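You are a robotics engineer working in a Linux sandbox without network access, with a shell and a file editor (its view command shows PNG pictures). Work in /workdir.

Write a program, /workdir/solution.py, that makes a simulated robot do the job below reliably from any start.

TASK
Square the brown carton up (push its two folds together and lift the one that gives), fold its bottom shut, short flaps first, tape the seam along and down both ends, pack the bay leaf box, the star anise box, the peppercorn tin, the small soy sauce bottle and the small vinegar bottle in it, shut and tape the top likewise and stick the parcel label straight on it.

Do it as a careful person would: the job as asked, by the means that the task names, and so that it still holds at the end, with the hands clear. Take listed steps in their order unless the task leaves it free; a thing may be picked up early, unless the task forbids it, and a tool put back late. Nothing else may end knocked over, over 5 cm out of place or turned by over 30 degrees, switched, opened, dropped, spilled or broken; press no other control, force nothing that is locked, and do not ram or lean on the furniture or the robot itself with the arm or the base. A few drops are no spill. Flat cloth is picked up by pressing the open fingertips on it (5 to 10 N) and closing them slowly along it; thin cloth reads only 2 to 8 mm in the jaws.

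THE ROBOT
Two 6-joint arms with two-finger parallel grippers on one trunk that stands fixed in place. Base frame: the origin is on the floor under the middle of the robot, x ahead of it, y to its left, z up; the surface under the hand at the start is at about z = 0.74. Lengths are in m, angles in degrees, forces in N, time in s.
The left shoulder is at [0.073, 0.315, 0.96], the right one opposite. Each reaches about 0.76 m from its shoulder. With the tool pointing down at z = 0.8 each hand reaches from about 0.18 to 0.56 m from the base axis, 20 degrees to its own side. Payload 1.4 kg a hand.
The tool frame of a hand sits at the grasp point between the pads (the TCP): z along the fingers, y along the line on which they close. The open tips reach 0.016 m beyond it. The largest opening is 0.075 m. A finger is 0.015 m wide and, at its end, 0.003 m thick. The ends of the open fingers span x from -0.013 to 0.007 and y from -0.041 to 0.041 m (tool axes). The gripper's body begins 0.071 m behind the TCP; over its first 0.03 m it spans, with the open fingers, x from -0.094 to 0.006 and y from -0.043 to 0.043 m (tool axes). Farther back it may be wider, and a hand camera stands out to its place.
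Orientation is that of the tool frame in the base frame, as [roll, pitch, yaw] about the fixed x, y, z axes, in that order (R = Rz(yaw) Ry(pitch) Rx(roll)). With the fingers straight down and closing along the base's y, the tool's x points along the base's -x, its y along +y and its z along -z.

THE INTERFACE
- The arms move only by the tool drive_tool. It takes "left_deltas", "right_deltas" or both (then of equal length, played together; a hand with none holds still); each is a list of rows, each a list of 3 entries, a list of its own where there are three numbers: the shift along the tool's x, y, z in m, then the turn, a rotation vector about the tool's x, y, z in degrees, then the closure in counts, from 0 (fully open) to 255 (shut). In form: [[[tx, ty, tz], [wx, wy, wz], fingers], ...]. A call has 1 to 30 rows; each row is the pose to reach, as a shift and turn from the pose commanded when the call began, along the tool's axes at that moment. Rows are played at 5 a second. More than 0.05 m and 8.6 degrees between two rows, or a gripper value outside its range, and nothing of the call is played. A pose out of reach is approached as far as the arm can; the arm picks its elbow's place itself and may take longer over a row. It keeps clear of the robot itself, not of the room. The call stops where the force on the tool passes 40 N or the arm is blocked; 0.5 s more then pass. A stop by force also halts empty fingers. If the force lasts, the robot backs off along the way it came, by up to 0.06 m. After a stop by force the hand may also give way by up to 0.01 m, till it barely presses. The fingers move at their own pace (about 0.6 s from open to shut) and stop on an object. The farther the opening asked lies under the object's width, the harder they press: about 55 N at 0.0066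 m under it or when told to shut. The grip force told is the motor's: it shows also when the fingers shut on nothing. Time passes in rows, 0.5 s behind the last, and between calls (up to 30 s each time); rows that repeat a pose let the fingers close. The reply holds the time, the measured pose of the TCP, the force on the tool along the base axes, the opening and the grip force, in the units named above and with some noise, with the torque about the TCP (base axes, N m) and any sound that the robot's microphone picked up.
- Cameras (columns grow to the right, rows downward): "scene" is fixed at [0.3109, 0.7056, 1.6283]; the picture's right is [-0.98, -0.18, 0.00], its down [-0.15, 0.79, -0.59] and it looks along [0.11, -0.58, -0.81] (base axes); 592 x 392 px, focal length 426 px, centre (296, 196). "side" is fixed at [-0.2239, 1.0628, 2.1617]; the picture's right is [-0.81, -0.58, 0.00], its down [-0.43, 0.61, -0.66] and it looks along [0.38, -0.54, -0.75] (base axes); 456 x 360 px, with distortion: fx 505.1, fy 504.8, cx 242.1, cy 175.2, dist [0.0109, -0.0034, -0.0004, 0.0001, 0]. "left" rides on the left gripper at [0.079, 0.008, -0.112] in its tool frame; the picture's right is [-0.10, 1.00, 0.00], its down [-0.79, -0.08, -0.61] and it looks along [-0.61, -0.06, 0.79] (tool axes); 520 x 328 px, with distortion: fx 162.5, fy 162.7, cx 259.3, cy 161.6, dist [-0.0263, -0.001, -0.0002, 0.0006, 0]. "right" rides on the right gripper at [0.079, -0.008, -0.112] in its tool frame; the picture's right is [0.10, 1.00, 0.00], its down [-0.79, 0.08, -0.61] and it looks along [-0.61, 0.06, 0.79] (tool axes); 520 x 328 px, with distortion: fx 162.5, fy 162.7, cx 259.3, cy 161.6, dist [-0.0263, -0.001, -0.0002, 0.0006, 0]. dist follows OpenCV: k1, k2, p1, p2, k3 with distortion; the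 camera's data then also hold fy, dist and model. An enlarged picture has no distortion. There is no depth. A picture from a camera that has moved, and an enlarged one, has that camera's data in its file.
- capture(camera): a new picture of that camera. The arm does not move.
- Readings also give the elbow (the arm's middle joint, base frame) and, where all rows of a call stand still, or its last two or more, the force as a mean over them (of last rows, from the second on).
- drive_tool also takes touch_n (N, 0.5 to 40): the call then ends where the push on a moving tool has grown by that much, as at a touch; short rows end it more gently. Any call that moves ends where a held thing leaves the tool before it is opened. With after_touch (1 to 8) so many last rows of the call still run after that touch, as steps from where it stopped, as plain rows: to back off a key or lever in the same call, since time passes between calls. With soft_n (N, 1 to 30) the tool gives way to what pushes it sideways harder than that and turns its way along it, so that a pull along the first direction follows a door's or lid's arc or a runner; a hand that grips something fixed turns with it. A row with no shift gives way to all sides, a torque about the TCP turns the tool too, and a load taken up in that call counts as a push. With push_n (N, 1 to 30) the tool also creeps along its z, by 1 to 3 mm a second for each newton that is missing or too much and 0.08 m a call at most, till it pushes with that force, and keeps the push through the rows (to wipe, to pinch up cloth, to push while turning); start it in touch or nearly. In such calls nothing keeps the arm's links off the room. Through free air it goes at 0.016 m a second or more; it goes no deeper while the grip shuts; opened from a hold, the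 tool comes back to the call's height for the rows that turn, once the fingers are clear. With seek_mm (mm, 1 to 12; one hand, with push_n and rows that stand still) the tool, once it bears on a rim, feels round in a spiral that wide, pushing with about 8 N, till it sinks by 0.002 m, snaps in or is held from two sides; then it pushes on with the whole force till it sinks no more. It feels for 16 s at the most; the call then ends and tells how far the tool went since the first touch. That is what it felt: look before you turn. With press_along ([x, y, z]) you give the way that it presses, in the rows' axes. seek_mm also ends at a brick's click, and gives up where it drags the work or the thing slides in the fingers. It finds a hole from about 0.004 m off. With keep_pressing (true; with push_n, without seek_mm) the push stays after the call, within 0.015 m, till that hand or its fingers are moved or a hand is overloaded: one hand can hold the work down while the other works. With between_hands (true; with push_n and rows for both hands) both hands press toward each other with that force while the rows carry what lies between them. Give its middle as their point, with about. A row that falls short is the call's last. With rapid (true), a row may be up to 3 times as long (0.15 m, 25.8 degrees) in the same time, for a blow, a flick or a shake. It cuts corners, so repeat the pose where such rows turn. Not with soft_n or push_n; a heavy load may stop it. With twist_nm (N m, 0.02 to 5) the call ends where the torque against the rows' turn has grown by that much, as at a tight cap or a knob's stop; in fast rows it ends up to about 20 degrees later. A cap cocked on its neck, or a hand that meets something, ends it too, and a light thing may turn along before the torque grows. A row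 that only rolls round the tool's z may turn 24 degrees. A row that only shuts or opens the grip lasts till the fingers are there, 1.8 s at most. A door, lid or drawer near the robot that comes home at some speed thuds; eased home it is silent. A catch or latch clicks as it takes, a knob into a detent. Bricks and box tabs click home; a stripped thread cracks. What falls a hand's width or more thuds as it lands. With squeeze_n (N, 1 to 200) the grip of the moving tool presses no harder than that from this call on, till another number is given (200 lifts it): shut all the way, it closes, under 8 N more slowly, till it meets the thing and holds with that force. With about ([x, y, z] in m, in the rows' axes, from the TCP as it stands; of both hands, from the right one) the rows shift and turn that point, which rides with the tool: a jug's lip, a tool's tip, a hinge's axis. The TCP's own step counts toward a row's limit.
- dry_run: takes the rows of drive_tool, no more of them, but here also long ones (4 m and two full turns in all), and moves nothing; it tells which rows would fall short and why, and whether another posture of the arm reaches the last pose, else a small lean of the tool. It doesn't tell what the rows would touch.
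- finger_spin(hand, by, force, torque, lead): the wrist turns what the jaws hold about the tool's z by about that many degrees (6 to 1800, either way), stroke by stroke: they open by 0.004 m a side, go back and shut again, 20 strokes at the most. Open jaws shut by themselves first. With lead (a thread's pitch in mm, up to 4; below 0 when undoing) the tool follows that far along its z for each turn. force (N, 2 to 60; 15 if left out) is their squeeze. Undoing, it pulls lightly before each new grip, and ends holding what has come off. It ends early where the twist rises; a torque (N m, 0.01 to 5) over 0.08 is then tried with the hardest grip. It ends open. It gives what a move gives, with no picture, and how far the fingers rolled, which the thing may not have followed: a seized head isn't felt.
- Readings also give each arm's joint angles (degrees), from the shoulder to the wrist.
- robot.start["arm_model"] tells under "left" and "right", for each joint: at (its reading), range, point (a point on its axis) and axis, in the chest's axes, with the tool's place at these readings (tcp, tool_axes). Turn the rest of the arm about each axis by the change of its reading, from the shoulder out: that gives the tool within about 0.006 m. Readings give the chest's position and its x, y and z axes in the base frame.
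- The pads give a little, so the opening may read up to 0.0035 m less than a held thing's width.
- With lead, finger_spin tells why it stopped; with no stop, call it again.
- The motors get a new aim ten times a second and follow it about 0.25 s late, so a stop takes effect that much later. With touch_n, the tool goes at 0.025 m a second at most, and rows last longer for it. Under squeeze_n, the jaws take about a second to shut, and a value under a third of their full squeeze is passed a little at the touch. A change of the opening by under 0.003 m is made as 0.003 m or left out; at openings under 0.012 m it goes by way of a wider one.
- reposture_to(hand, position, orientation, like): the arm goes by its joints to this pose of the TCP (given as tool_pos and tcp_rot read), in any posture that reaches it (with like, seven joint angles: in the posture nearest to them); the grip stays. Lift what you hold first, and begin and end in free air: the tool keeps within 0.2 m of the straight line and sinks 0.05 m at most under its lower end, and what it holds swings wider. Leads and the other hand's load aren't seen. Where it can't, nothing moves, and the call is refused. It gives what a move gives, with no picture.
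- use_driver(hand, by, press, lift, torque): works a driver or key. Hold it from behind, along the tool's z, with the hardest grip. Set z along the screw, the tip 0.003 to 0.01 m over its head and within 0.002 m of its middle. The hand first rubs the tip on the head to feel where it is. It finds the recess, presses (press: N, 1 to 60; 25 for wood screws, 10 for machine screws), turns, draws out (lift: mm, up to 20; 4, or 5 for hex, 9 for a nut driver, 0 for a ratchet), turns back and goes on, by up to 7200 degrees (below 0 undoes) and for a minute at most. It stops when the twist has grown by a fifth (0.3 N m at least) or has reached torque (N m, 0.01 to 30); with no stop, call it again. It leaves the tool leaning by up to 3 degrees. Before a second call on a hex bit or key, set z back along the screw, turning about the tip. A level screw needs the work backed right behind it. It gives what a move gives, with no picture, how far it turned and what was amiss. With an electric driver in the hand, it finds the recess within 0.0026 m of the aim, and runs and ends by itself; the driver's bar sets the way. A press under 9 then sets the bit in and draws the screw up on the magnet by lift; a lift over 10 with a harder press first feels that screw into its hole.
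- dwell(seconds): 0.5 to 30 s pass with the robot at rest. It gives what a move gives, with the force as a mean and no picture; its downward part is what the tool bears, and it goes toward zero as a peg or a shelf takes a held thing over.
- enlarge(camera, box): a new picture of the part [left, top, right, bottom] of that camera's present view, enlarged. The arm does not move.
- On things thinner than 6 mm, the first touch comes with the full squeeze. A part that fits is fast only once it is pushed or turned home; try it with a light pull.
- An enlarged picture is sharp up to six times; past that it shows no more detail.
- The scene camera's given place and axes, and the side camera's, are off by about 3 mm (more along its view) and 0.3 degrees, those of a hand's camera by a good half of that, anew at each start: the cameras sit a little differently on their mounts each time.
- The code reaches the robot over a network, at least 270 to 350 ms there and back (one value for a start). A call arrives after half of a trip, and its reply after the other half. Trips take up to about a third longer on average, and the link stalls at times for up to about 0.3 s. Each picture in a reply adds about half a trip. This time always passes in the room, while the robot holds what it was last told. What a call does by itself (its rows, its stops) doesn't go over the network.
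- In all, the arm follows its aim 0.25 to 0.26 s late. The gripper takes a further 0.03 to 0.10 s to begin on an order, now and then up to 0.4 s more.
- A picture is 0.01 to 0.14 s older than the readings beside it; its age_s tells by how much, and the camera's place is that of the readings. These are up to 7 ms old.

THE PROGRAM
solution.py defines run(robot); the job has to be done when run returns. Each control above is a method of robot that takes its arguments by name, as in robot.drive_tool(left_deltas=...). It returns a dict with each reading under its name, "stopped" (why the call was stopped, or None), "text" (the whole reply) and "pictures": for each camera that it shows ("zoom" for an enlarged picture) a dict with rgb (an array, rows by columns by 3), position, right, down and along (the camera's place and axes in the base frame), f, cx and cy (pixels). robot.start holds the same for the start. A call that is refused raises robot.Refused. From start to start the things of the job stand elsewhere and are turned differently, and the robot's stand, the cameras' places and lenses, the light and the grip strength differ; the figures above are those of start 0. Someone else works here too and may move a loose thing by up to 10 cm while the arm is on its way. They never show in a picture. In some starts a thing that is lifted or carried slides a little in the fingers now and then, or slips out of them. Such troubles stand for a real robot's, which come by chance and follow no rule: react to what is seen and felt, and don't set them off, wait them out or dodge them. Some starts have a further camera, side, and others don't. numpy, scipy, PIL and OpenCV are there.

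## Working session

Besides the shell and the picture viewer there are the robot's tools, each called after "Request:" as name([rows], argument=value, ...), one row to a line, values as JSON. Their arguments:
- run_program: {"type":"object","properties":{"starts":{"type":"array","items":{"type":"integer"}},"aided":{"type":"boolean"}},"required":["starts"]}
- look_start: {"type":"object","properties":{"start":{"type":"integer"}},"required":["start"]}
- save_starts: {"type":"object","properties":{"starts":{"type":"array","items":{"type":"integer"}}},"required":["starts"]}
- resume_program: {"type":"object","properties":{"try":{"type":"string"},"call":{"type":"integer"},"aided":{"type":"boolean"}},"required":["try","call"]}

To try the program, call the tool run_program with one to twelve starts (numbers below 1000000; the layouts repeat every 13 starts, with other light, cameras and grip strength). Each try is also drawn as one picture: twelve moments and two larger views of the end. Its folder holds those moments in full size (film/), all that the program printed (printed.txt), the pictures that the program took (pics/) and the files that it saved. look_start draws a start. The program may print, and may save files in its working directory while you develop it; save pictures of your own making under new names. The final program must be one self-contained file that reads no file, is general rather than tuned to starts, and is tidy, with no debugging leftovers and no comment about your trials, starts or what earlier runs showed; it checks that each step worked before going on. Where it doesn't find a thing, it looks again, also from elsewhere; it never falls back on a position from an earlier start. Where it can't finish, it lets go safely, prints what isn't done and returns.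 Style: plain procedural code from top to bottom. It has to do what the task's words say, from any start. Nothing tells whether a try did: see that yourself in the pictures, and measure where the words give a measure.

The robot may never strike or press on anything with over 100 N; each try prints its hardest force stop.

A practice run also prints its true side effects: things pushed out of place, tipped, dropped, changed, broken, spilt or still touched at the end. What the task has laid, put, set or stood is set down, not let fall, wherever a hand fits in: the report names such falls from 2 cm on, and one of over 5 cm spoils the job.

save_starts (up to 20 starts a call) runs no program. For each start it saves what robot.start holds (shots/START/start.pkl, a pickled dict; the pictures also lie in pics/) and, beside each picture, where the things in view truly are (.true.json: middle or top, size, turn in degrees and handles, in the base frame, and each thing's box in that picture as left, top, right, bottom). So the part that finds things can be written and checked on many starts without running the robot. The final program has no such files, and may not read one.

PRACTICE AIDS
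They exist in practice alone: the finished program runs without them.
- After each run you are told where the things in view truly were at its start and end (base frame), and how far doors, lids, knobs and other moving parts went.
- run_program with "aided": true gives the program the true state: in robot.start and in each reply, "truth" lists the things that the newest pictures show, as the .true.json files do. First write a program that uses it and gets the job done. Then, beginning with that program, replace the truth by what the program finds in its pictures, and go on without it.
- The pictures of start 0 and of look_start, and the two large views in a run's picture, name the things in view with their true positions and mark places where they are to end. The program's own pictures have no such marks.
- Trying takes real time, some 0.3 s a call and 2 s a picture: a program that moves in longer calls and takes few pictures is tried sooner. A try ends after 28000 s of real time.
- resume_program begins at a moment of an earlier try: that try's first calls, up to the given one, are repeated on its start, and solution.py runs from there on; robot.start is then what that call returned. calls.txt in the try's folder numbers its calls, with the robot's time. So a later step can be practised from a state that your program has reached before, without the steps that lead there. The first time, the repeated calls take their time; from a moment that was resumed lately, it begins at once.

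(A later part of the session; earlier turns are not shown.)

```bash
cd /workdir; ls; ls new exp src tmp | head -150; wc -l new/*.py
```

```text
__pycache__
exp
last.sh
mk.sh
new
old
pics
runs
shots
solution.py
src
start0
tmp
exp:
b1.py
c1.py
common.py
e1.py
e2.py
e3.py
e4.py
f1.py
f10.py
f11.py
f12.py
f2.py
f3.py
f4.py
f5.py
f6.py
f7.py
f8.py
f9.py
g1.py
g2.py
g3.py
g4.py
g5.py
g6.py
g7.py
s1.py
s2.py
s3.py
s4.py
s5.py
s6.py
s7.py
t1.py
t2.py
t3.py
t4.py
t5.py

new:
a_base.py
b_arm.py
c_move.py
d_see.py
e_things.py
f_shapes.py

src:
base.py
body.py
box.py
dbg.py
gun0.py
kin.py
move.py

tmp:
L.pkl
P0.pkl
P3.pkl
a.jpg
a.png
a.py
all.png
all.txt
b.png
ba.py
ba_064_start13.pkl
ba_064_start16.pkl
ba_064_start3.pkl
boards.pkl
cal.py
cal_out.pkl
col.py
des.py
fit.py
fit2.py
fit3.py
l2.py
lay.py
lib.py
m0.jpg
nl.py
o.jpg
o2.py
o3.py
o4.py
orth.py
q.py
su.py
t1.py
t2.py
t3.py
t4.py
t5.py
t6.py
t7.py
tb.py
tb2.py
tb3.py
tcal.py
tf.py
tg.py
top.png
top.py
tp.py
tp2.py
tp3.py
tp4.py
tp5.py
v1.py
  115 new/a_base.py
  206 new/b_arm.py
  143 new/c_move.py
  220 new/d_see.py
  221 new/e_things.py
   62 new/f_shapes.py
  967 total
```

```bash
cd /workdir; cat new/a_base.py new/b_arm.py
```

```text
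"""Squares up a carton, tapes its bottom, packs five goods in it, tapes its top and labels it."""
import itertools
import math

import cv2
import numpy as np
from scipy.spatial.transform import Rotation as Rot

HANDS = ("left", "right")
SIDE = {"left": 1, "right": -1}
OTHER = {"left": "right", "right": "left"}
X, Y, UP = np.eye(3)
NONE = np.zeros(3)
TABLE = 0.74
S = {}


class Trouble(Exception):
    """A step that did not work."""


# ---------------------------------------------------------------- poses

def unit(v):
    v = np.asarray(v, float)
    return v / np.linalg.norm(v, axis=-1, keepdims=True)


def sin(degrees):
    return np.sin(np.radians(degrees))


def cos(degrees):
    return np.cos(np.radians(degrees))


def wrap(degrees, period=360):
    return (degrees + period / 2) % period - period / 2


def rot(axis, degrees):
    """The turn about a unit axis, for one angle or for many."""
    K = np.array([[0, -axis[2], axis[1]], [axis[2], 0, -axis[0]], [-axis[1], axis[0], 0]])
    a = np.radians(degrees)[..., None, None]
    return np.eye(3) + np.sin(a) * K + (1 - np.cos(a)) * (K @ K)


def pose(p=NONE, R=np.eye(3)):
    p = np.asarray(p, float)
    T = np.zeros(np.broadcast_shapes(p.shape[:-1], R.shape[:-2]) + (4, 4))
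    T[..., :3, :3], T[..., :3, 3], T[..., 3, 3] = R, p, 1
    return T


def inv(T):
    return pose(-T[:3, :3].T @ T[:3, 3], T[:3, :3].T)


def apply(T, p):
    return np.asarray(p, float) @ T[:3, :3].T + T[:3, 3]


def moved(T, shift):
    return pose(T[..., :3, 3] + shift, T[..., :3, :3])


def backed(T, distance):
    return T @ pose([0, 0, -distance])


def rotvec(R):
    return np.degrees(Rot.from_matrix(R).as_rotvec())


def nudge(six):
    """The pose of a small shift (m) and turn (radians)."""
    return pose(six[:3], Rot.from_rotvec(six[3:]).as_matrix())


def aim(along, closing):
    """Tool axes for fingers that point along one direction and close along another."""
    z = unit(along)
    y = unit(np.asarray(closing, float) - z * np.dot(closing, z))
    return np.column_stack([np.cross(y, z), y, z])


def leaning(heading, tilt, roll=0.0):
    """Tool axes for fingers that lean from straight down toward a heading; with no roll they close across it."""
    return rot(UP, heading) @ rot(Y, -tilt) @ np.diag([-1.0, 1, -1]) @ rot(UP, roll)


def placed(x, y, z, yaw):
    return pose([x, y, z], rot(UP, yaw))


def yaw_of(T):
    return math.degrees(math.atan2(T[1, 0], T[0, 0]))


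def blend(A, B, s):
    w = Rot.from_matrix(A[:3, :3].T @ B[:3, :3]).as_rotvec()
    return pose(A[:3, 3] + s * (B[:3, 3] - A[:3, 3]), A[:3, :3] @ Rot.from_rotvec(w * s).as_matrix())


def apart(A, B):
    """The distance and the angle between two poses."""
    return np.linalg.norm(B[:3, 3] - A[:3, 3]), np.linalg.norm(rotvec(A[:3, :3].T @ B[:3, :3]))


def line(A, B, step=0.03, turn=7.0):
    distance, angle = apart(A, B)
    n = max(1, math.ceil(distance / step), math.ceil(angle / turn))
    return [blend(A, B, (i + 1) / n) for i in range(n)]


# ---------------------------------------------------------------- the arms and the room they need

JOINTS = [0, 1, 3, 4, 5, 6]
STIFFNESS = np.array([80.0, 80, 80, 10, 10, 10])
TIP = np.array([-0.003, 0.0, 0.016])
WRIST = np.array([-0.044, 0.0, -0.1663])
UPPER, FORE, KNEE, NECK = 0.264, 0.245, 0.06, 0.0741
READ, ARM = {}, {}


def load_arms(start):
    """READ holds the arms as their motors tell them, ARM as they truly are once they have been measured."""
    chest = pose(start["chest position"], np.array(start["chest axes"], float).T)
    for hand in HANDS:
        model = start["arm_model"][hand]
        low, high = np.array(model["range"], float)[JOINTS].T
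        READ[hand] = dict(
            side=SIDE[hand], at=np.array(model["at"], float)[JOINTS], low=low, high=high, off=np.zeros(6), seat=pose(),
            point=apply(chest, np.array(model["point"])[JOINTS]), axis=unit(np.array(model["axis"])[JOINTS]) @ chest[:3, :3].T,
            tool=chest @ pose(model["tcp"], Rot.from_matrix(np.array(model["tool_axes"], float).T).as_matrix()))
        ARM[hand] = dict(READ[hand], mount=pose())


def forward(arm, q):
    """Tool poses, joint points and joint axes for one set of joint angles or for many."""
    turns = np.asarray(q, float) + arm["off"] - arm["at"]
    T, points, axes = arm["seat"] + np.zeros(turns.shape[:-1] + (4, 4)), [], []
    for j, (point, axis) in enumerate(zip(arm["point"], arm["axis"])):
        points.append(T[..., :3, :3] @ point + T[..., :3, 3])
        axes.append(T[..., :3, :3] @ axis)
        R = rot(axis, turns[..., j])
        T = T @ pose(point - R @ point, R)
    return T @ arm["tool"], np.stack(points, -2), np.stack(axes, -2)


def postures(arm, T):
    """Joint angles, their distance from the joints' ends and balls that fill the links, for many tool poses."""
    T = inv(arm["seat"]) @ T
    R, foot = T[:, :3, :3], np.r_[arm["point"][0, :2], arm["point"][1, 2]]
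    wrist = T[:, :3, 3] + R @ WRIST
    h = np.arctan2(wrist[:, 1] - foot[1], wrist[:, 0] - foot[0])
    out, across = np.column_stack([np.cos(h), np.sin(h), 0 * h]), np.column_stack([-np.sin(h), np.cos(h), 0 * h])
    yaw = np.arcsin(np.clip((R[:, :, 2] * across).sum(1), -1, 1))
    pitch = np.arctan2(-R[:, 2, 2], (R[:, :, 2] * out).sum(1))

    def slope(angle):
        return out * np.sin(angle)[:, None] + UP * np.cos(angle)[:, None]

    top, shoulder = slope(pitch), foot + 0.02 * out
    roll = np.arctan2((R[:, :, 1] * top).sum(1), -(R[:, :, 0] * top).sum(1))
    joint4 = wrist - NECK * slope(pitch + math.pi / 2)
    r, z, fore = ((joint4 - shoulder) * out).sum(1), joint4[:, 2] - foot[2], math.hypot(FORE, KNEE)
    bend = np.arccos(np.clip((r ** 2 + z ** 2 - UPPER ** 2 - fore ** 2) / (2 * UPPER * fore), -1, 1))
    lean = np.arctan2(r, z) - np.arctan2(fore * np.sin(bend), UPPER + fore * np.cos(bend))
    third, side = bend + math.atan2(KNEE, FORE), arm["side"]
    q = np.degrees(np.column_stack([-side * h, lean, third, pitch - lean - third + math.pi / 2, math.pi / 2 + side * yaw, -side * roll])) - arm["off"]
    room = np.minimum(np.minimum(q - arm["low"], arm["high"] - q).min(1), q[:, 2] - 30)
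    elbow = shoulder + UPPER * slope(lean)
    knee = elbow + KNEE * slope(lean + third - math.pi / 2)
    links = [wrist + 0.045 * top, wrist + 0.065 * top, joint4 + 0.012 * across, joint4 - 0.012 * across, (joint4 + wrist) / 2 + 0.02 * top, elbow]
    links += [joint4 + s * (knee - joint4) for s in np.linspace(0.15, 1, 6)]
    return q, room, apply(arm["seat"], np.stack(links, 1))


LINK_RADII = np.array([0.036, 0.036, 0.04, 0.04, 0.033, 0.055] + [0.037] * 6)


def inverse(arm, T):
    return postures(arm, T[None])[0][0]


def heading(hand, p):
    d = np.asarray(p, float) - ARM[hand]["point"][0]
    return math.degrees(math.atan2(d[1], d[0]))


def beads(a, b, radius, end_radius=None, n=None):
    """A row of balls (x, y, z, radius) from one point to another."""
    n = n or max(2, math.ceil(np.linalg.norm(np.subtract(b, a)) / max(radius, 0.012)) + 1)
    return np.column_stack([np.linspace(a, b, n), np.linspace(radius, end_radius or radius, n)])


def hand_balls(opening):
    """Balls that fill the gripper and its camera, in the tool frame."""
    parts = []
    for side in (-1, 1):
        y = side * opening / 2
        parts.append(beads([0.003, y + side * 0.002, 0.014], [-0.005, y + side * 0.013, -0.062], 0.002, 0.012, 7))
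        parts.append(beads([-0.009, y + side * 0.002, 0.014], [-0.076, y + side * 0.013, -0.062], 0.002, 0.012, 8))
        parts.append(beads([-0.016, y + side * 0.007, -0.02], [-0.04, y + side * 0.013, -0.062], 0.007, 0.012, 3))
    parts += [beads([x, -0.031, -0.086], [x, 0.031, -0.086], 0.016, n=4) for x in (-0.008, -0.044, -0.080)]
    parts += [beads([-0.044, 0, -0.115], [-0.044, 0, -0.17], 0.033), beads([0.0, 0, -0.125], [0.06, 0, -0.12], 0.008, n=5), [[0.085, 0, -0.119, 0.021]]]
    return np.vstack(parts)


def carried(T, balls):
    return np.column_stack([apply(T, balls[:, :3]), balls[:, 3:]])


def outline(hand, T):
    """A few big balls round a hand and its forearm, for the other hand to keep off."""
    own = np.array([[-0.006, 0, -0.002, 0.018], [-0.02, 0, -0.035, 0.032], [-0.044, 0, -0.08, 0.06], [-0.044, 0, -0.14, 0.038],
                    [0.03, 0, -0.122, 0.02], [0.085, 0, -0.119, 0.022]])
    return np.vstack([carried(T, own), np.column_stack([postures(ARM[hand], T[None])[2][0], LINK_RADII])])


def block(T, low, high):
    """A box between two corners in frame T, as the inverse of its middle's pose and its half sizes."""
    low, high = np.asarray(low, float), np.asarray(high, float)
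    return inv(T @ pose((low + high) / 2)).astype(np.float32), (np.abs(high - low) / 2).astype(np.float32)


TRUNK = [block(pose(), [-0.15, -0.45, 0.86], [0.15, 0.45, 0.9]), block(pose(), [-0.06, -0.05, 0.9], [0.06, 0.05, 1.8])]


def gaps(points, blocks):
    """Distances from points to the nearest block, below zero inside it."""
    flat = points.reshape(-1, 3).T.astype(np.float32)
    least = np.ones(flat.shape[1], np.float32)
    for back, half in blocks:
        d = np.abs(back[:3, :3] @ flat + back[:3, 3:]) - half[:, None]
        least = np.minimum(least, np.sqrt((np.maximum(d, 0) ** 2).sum(0)) + np.minimum(d.max(0), 0))
    return least.reshape(points.shape[:-1])


def ease(hand, T, blocks, balls=(), opening=0.0, load=None, spare=0.02, touch=0.022):
    """How freely an arm takes each of many tool poses: 1 with room to spare, 0 at a joint's end or a touch.

    The fingertips may come as near as they like, by the measure of touch; load holds balls for what is in the hand."""
    q, room, links = postures(ARM[hand], T)
    score = np.minimum(np.minimum(room / 14, 0.55 + room / 90), 1)
    fit = np.flatnonzero(score > -0.5)
    own = hand_balls(opening)
    radii = own[:, 3] - np.clip(touch - 0.25 * np.hypot(own[:, 0] - TIP[0], own[:, 2] - TIP[2]), 0, 1)
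    if load is not None:
        own, radii = np.vstack([own, load]), np.r_[radii, load[:, 3]]
    middles = np.concatenate([T[fit, None, :3, 3] + own[:, :3] @ T[fit, :3, :3].transpose(0, 2, 1), links[fit]], 1)
    clear = (gaps(middles, list(blocks) + TRUNK) - np.r_[radii, LINK_RADII]).min(1)
    for ball in balls:
        clear = np.minimum(clear, (np.linalg.norm(middles - ball[:3], axis=2) - np.r_[own[:, 3], LINK_RADII]).min(1) - ball[3] - 0.005)
    score[fit] = np.minimum(score[fit], clear / spare)
    return score


def attitudes(ahead):
    """Tool axes spread evenly over what a wrist can do when its arm points along a heading."""
    ways = [(0, 0)] + [(h, tilt) for tilt in range(12, 97, 12) for h in np.linspace(-180, 180, round(30 * sin(tilt)), endpoint=False) if -tilt * cos(h) < 25]
    return np.concatenate([leaning(ahead + h, tilt, h + np.arange(-120.0, 121, 15)) for h, tilt in ways])


def sweep(hand, stops, R, point, wish, opening):
    """Tool poses, with axes out of R, that take a point of the hand through stops (place, blocks, balls) with much room and little turning."""
    offsets = np.einsum("nij,nj->ni", R, point)
    flat = R.reshape(len(R), 9).astype(np.float32)
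    turn = np.degrees(np.arccos(np.clip((flat @ flat.T - 1) / 2, -1, 1)))
    step = (turn / 60) ** 2 + turn / 150 + 50 * (turn > 32)
    total, came, scores = 0, [], []
    for i, (place, blocks, balls) in enumerate(stops):
        scores.append(ease(hand, pose(place - offsets, R), blocks, balls, opening, spare=0.035))
        if i:
            came.append((total[:, None] + step).argmin(0))
            total = (total[:, None] + step).min(0)
        total = total + 4 * (1 - scores[-1]) ** 2 + 20 * (scores[-1] < 0) + wish(i)
    picks = [total.argmin()]
    for back in came[::-1]:
        picks.insert(0, back[picks[0]])
    return [pose(stop[0] - offsets[k], R[k]) for stop, k in zip(stops, picks)], min(score[k] for score, k in zip(scores, picks))


def passage(hand, A, B, blocks, balls, opening, load):
    """Tool poses from A to B along a curve of joint angles that keeps clear of everything, and the least room on the way."""
    arm = ARM[hand]
    qa, qb = inverse(arm, A), inverse(arm, B)

    def curves(bends, n):
        s = np.linspace(0, 1, n)[None, :, None]
        return qa + s * (qb - qa) + sum(np.sin((k + 1) * math.pi * s) * bends[:, None, k] for k in range(3))

    def judge(bends, n=24):
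        q = curves(bends, n)
        T = forward(arm, q)[0]
        score = ease(hand, T.reshape(-1, 4, 4), blocks, balls, opening, load, 0.04, 0.0).reshape(len(bends), n)
        P = T[..., :3, 3]
        want = np.minimum(1, np.minimum(*[np.maximum(score[:, [i]], 0) + np.linalg.norm(P - P[:, [i]], axis=2) / 0.07 for i in (0, -1)]))
        lack = np.maximum(want - score, 0)
        steps = np.linalg.norm(np.diff(P, axis=1), axis=2) + np.linalg.norm(np.diff(q, axis=1), axis=2) / 500
        return 3 * (lack ** 2).sum(1) + 3 * lack.max(1) + n * (steps ** 2).sum(1), lack.max(1), score[:, 1:-1].min(1)

    dice, best = np.random.default_rng(0), np.zeros((3, 6))
    cost, lack, room = (v[0] for v in judge(best[None]))
    for turn in range(24):
        if lack < min(0.05 * (turn + 1), 0.45):
            break
        spread = np.outer([1, 0.4, 0.15], [14, 18, 22, 25, 20, 20]) * 0.75 ** (turn % 8)
        bends = best + spread * dice.normal(size=(48, 3, 6)) * dice.uniform(0.2, 1.3, (48, 1, 1))
        costs, lacks, rooms = judge(bends)
        k = costs.argmin()
        if costs[k] < cost:
            best, cost, lack, room = bends[k], costs[k], lacks[k], rooms[k]
    T = forward(arm, curves(best[None], 200)[0])[0]
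    turns = Rot.from_matrix(T[1:, :3, :3] @ T[:-1, :3, :3].transpose(0, 2, 1)).magnitude()
    way = np.r_[0, np.cumsum(np.maximum(np.linalg.norm(np.diff(T[:, :3, 3], axis=0), axis=1) / 0.035, turns / 0.125))]
    s = np.linspace(0, 1, math.ceil(way[-1]) + 3)[1:-1]
    return list(T[np.searchsorted(way, way[-1] * (s - 0.06 * np.sin(2 * math.pi * s)))]) + [B], room
```

```bash
cd /workdir; cat new/c_move.py new/f_shapes.py
```

```text
# ---------------------------------------------------------------- moving

WIDE = 0.075


def begin(robot):
    load_arms(robot.start)
    S.update(robot=robot, reply=robot.start, opening={hand: WIDE for hand in HANDS}, trim={hand: NONE for hand in HANDS}, load={hand: None for hand in HANDS})
    S["sent"] = {hand: read_pose(hand) for hand in HANDS}


def read_pose(hand):
    reply = S["reply"]
    return pose(reply[hand + "_tool_pos"], Rot.from_euler("xyz", reply[hand + "_tcp_rot"], degrees=True).as_matrix())


def truly(hand, T):
    return forward(ARM[hand], inverse(READ[hand], T))[0]


def as_read(hand, T):
    """The pose to ask for so that the tool truly comes to T, kept within the joints' ends."""
    arm = READ[hand]
    return forward(arm, np.clip(inverse(ARM[hand], T), np.maximum(arm["low"] + 1.5, [-999, -999, 19, -999, -999, -999]), arm["high"] - 1.5))[0]


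def here(hand):
    return truly(hand, read_pose(hand))


def told(hand):
    return truly(hand, S["sent"][hand])


def tip_of(hand):
    return apply(here(hand), TIP)


def width(hand):
    return S["reply"][hand + "_grip_width"]


def tip_at(place, R, point=TIP):
    return pose(place - R @ point, R)


def play(paths, **options):
    """Plays lists of tool poses, one list for each hand that moves; a stop on the way is trouble."""
    fine = {hand: [S["sent"][hand]] for hand in paths}
    for i in range(max(len(path) for path in paths.values())):
        legs = {hand: (fine[hand][-1], as_read(hand, path[min(i, len(path) - 1)])) for hand, path in paths.items()}
        n = max(len(line(A, B, 0.045, 8.0)) for A, B in legs.values())
        for hand, (A, B) in legs.items():
            fine[hand] += [blend(A, B, (k + 1) / n) for k in range(n)]
    for first in range(1, len(fine[hand]), 30):
        rows = {}
        for hand, path in fine.items():
            closure = round(255 * (1 - S["opening"][hand] / WIDE))
            deltas = [inv(path[first - 1]) @ T for T in path[first:first + 30]]
            rows[hand + "_deltas"] = [[D[:3, 3].tolist(), rotvec(D[:3, :3]).tolist(), closure] for D in deltas]
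            S["sent"][hand] = path[first:first + 30][-1]
        S["reply"] = S["robot"].drive_tool(**rows, **options)
        after_call(paths)  #dbg
        why = S["reply"]["stopped"] or ("out of reach" if "out of reach" in S["reply"]["text"] else None)
        if why:
            for hand in HANDS if S["reply"]["stopped"] else paths:
                S["sent"][hand] = read_pose(hand)
            raise Trouble(f"the arm stopped ({why})")


def route(hand, goals, step=0.03, turn=7.0):
    return [T for A, B in zip([told(hand)] + list(goals), goals) for T in line(A, B, step, turn)]


def go(hand, *goals, step=0.03, turn=7.0):
    play({hand: route(hand, goals, step, turn)})


def together(goals, step=0.025, turn=7.0):
    play({hand: route(hand, way, step, turn) for hand, way in goals.items()})


def settle(hand, T, tries=2):
    """Makes up for the joints' friction until the tool rests at T."""
    for _ in range(tries):
        now, C = here(hand), told(hand)
        if np.linalg.norm(apply(T, TIP) - apply(now, TIP)) < 0.002:
            break
        go(hand, moved(C, apply(T, TIP) - apply(now, TIP)))


def jaws(hand, opening, **options):
    S["opening"][hand] = opening
    play({hand: [told(hand)] * 2}, **options)


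def wait(seconds):
    S["reply"] = S["robot"].dwell(seconds=seconds)


def way_to(hand, T, blocks, opening=None, other=None):
    """A clear path for a hand, past the other hand where it is or where it is said to be."""
    opening = S["opening"][hand] if opening is None else opening
    balls = outline(OTHER[hand], here(OTHER[hand]) if other is None else other)
    if S["load"][OTHER[hand]] is not None:
        balls = np.vstack([balls, carried(here(OTHER[hand]), S["load"][OTHER[hand]])])
    path, room = passage(hand, told(hand), T, blocks, balls, max(opening, width(hand)), S["load"][hand])
    if room < 0.2: log("  travel", hand, "room", round(room, 2))  #dbg
    S["opening"][hand], S["trim"][hand] = opening, NONE
    return path


def travel(hand, T, blocks, opening=None):
    play({hand: way_to(hand, T, blocks, opening)})


def pushing(hand, T, force=NONE, moment=NONE):
    """The pose to ask for so that the soft joints hold the tool at T while it gives this force and moment."""
    q = inverse(ARM[hand], T)
    _, points, axes = forward(ARM[hand], q)
    torque = np.cross(axes, T[:3, 3] - points) @ force + axes @ moment
    return forward(ARM[hand], q + np.degrees(torque / STIFFNESS))[0]


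def effort(T, force=NONE, moment=NONE, free=NONE, point=TIP):
    """What a hand is to do: be at T and push; along free, the work decides where its point comes to rest."""
    return T, force, moment, free, point


def servo(efforts, step=0.008):
    """One step of pushing, for one hand or both; learns from where they come to rest and returns by how much they miss."""
    together({hand: [moved(pushing(hand, T, force, moment), S["trim"][hand])] for hand, (T, force, moment, _, _) in efforts.items()}, step, 5.0)
    misses = {}
    for hand, (T, _, _, free, point) in efforts.items():
        misses[hand] = miss = apply(here(hand), point) - apply(T, point)
        S["trim"][hand] = np.clip(S["trim"][hand] - 0.7 * (miss - free * (miss @ free)), -0.035, 0.035)
    return misses


def rest_pose(hand):
    return pose([0.27, SIDE[hand] * 0.33, 1.0], leaning(0, 22))


# ---------------------------------------------------------------- the shapes of carton and tape gun

HALF = np.array([0.075, 0.11, 0.0505])
CARD, FLAP, SHORT_FLAP = 0.0035, 0.076, 0.0735
FLAPS = {"left": Y, "right": -Y, "far": X, "near": -X}
OPEN = dict.fromkeys(FLAPS, 0.0)
SHUT = dict.fromkeys(FLAPS, 90.0)
ON_FLAPS, ON_SIDE, ON_BOTTOM = HALF[2] + FLAP, HALF[0] + CARD, HALF[2] + CARD


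def flap_frame(name, angle, end=1):
    """A frame on a flap's hinge, in the carton's frame: x along the hinge, y out of the flap's outer face, z toward its free edge."""
    out, up = FLAPS[name], end * UP
    z, y = cos(angle) * up - sin(angle) * out, cos(angle) * out + sin(angle) * up
    return pose(out * HALF + up * (HALF[2] - CARD * (name in HANDS)), np.column_stack([np.cross(y, z), y, z]))


def panels(upper, lower):
    """The walls and flaps of the squared carton, by name, each as a frame and two corners."""
    parts = {}
    for name in FLAPS:
        wide, long, inset = (HALF[0], SHORT_FLAP, CARD) if name in HANDS else (HALF[1], FLAP, 0)
        parts[name + " wall"] = flap_frame(name, 0), [-wide, 0, 2 * (inset - HALF[2])], [wide, CARD, 0]
        parts[name] = flap_frame(name, upper[name]), [0.003 - wide, 0, 0], [wide - 0.003, CARD, long]
        parts[name + " below"] = flap_frame(name, lower[name], -1), [0.003 - wide, 0, 0], [wide - 0.003, CARD, long]
    return parts


def carton_blocks(B, upper, lower, but=None):
    return [block(B @ F, low, high) for name, (F, low, high) in panels(upper, lower).items() if name != but]


def flap_grip(name, angle, along, slant, flip, deep, tilt=0.0):
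    """The tool's pose, in the carton's frame, for pinching a flap with fingers that slant along its free edge."""
    R = rot(X, -tilt) @ aim([-sin(slant), 0, -cos(slant)], flip * Y)
    return flap_frame(name, angle) @ pose([along, CARD / 2, FLAP - deep], R)


def tipped(xy, yaw, tip, lift=0.0, closed=ON_FLAPS):
    """The carton resting on the table, from lying with its upper flaps toward the robot (tip 0) to standing (tip 90)."""
    return pose([*xy, TABLE + closed * sin(tip) + ON_SIDE * cos(tip) + lift], rot(UP, yaw) @ rot(Y, tip - 90))


ROLLER, ROLLER_RADIUS = np.array([0.1415, -0.0505, 0.0]), 0.012
GUN_WEIGHT, GUN_MIDDLE, GUN_LYING = 4.0, np.array([0.02, 0.0, 0.0]), TABLE + 0.029
GUN_BALLS = np.vstack([beads([-0.14, -0.017, 0], [-0.04, -0.017, 0], 0.017), [[*(HUB + 0.027 * rot(UP, a)[0]), 0.029] for a in range(0, 360, 60)],
                       beads(ROLLER - 0.017 * UP, ROLLER + 0.017 * UP, ROLLER_RADIUS, n=3), beads([0.105, -0.025, -0.011], [0.105, -0.025, 0.011], 0.018, n=2)])
CARRYING = pose([-0.066, -0.017, -0.003], leaning(0, 30))
WORKING = pose([-0.066, -0.017, -0.003], leaning(0, 10, 180))


def gun_blocks(G):
    return [block(G, [-0.1535, -0.028, -0.018], [-0.026, -0.006, 0.018]), block(G, [-0.03, -0.045, -0.029], [0.092, 0.063, 0.029]),
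            block(G, [0.09, -0.063, -0.029], [0.154, -0.01, 0.029])]


def rolling(y, z, slope):
    """The gun, in the carton's frame, with its roller over the seam at y and z and its handle rising at a slope toward +y."""
    R = rot(UP, -90) @ rot(Y, slope) @ rot(X, 90)
    return pose([0, y, z] - R @ ROLLER, R)
```

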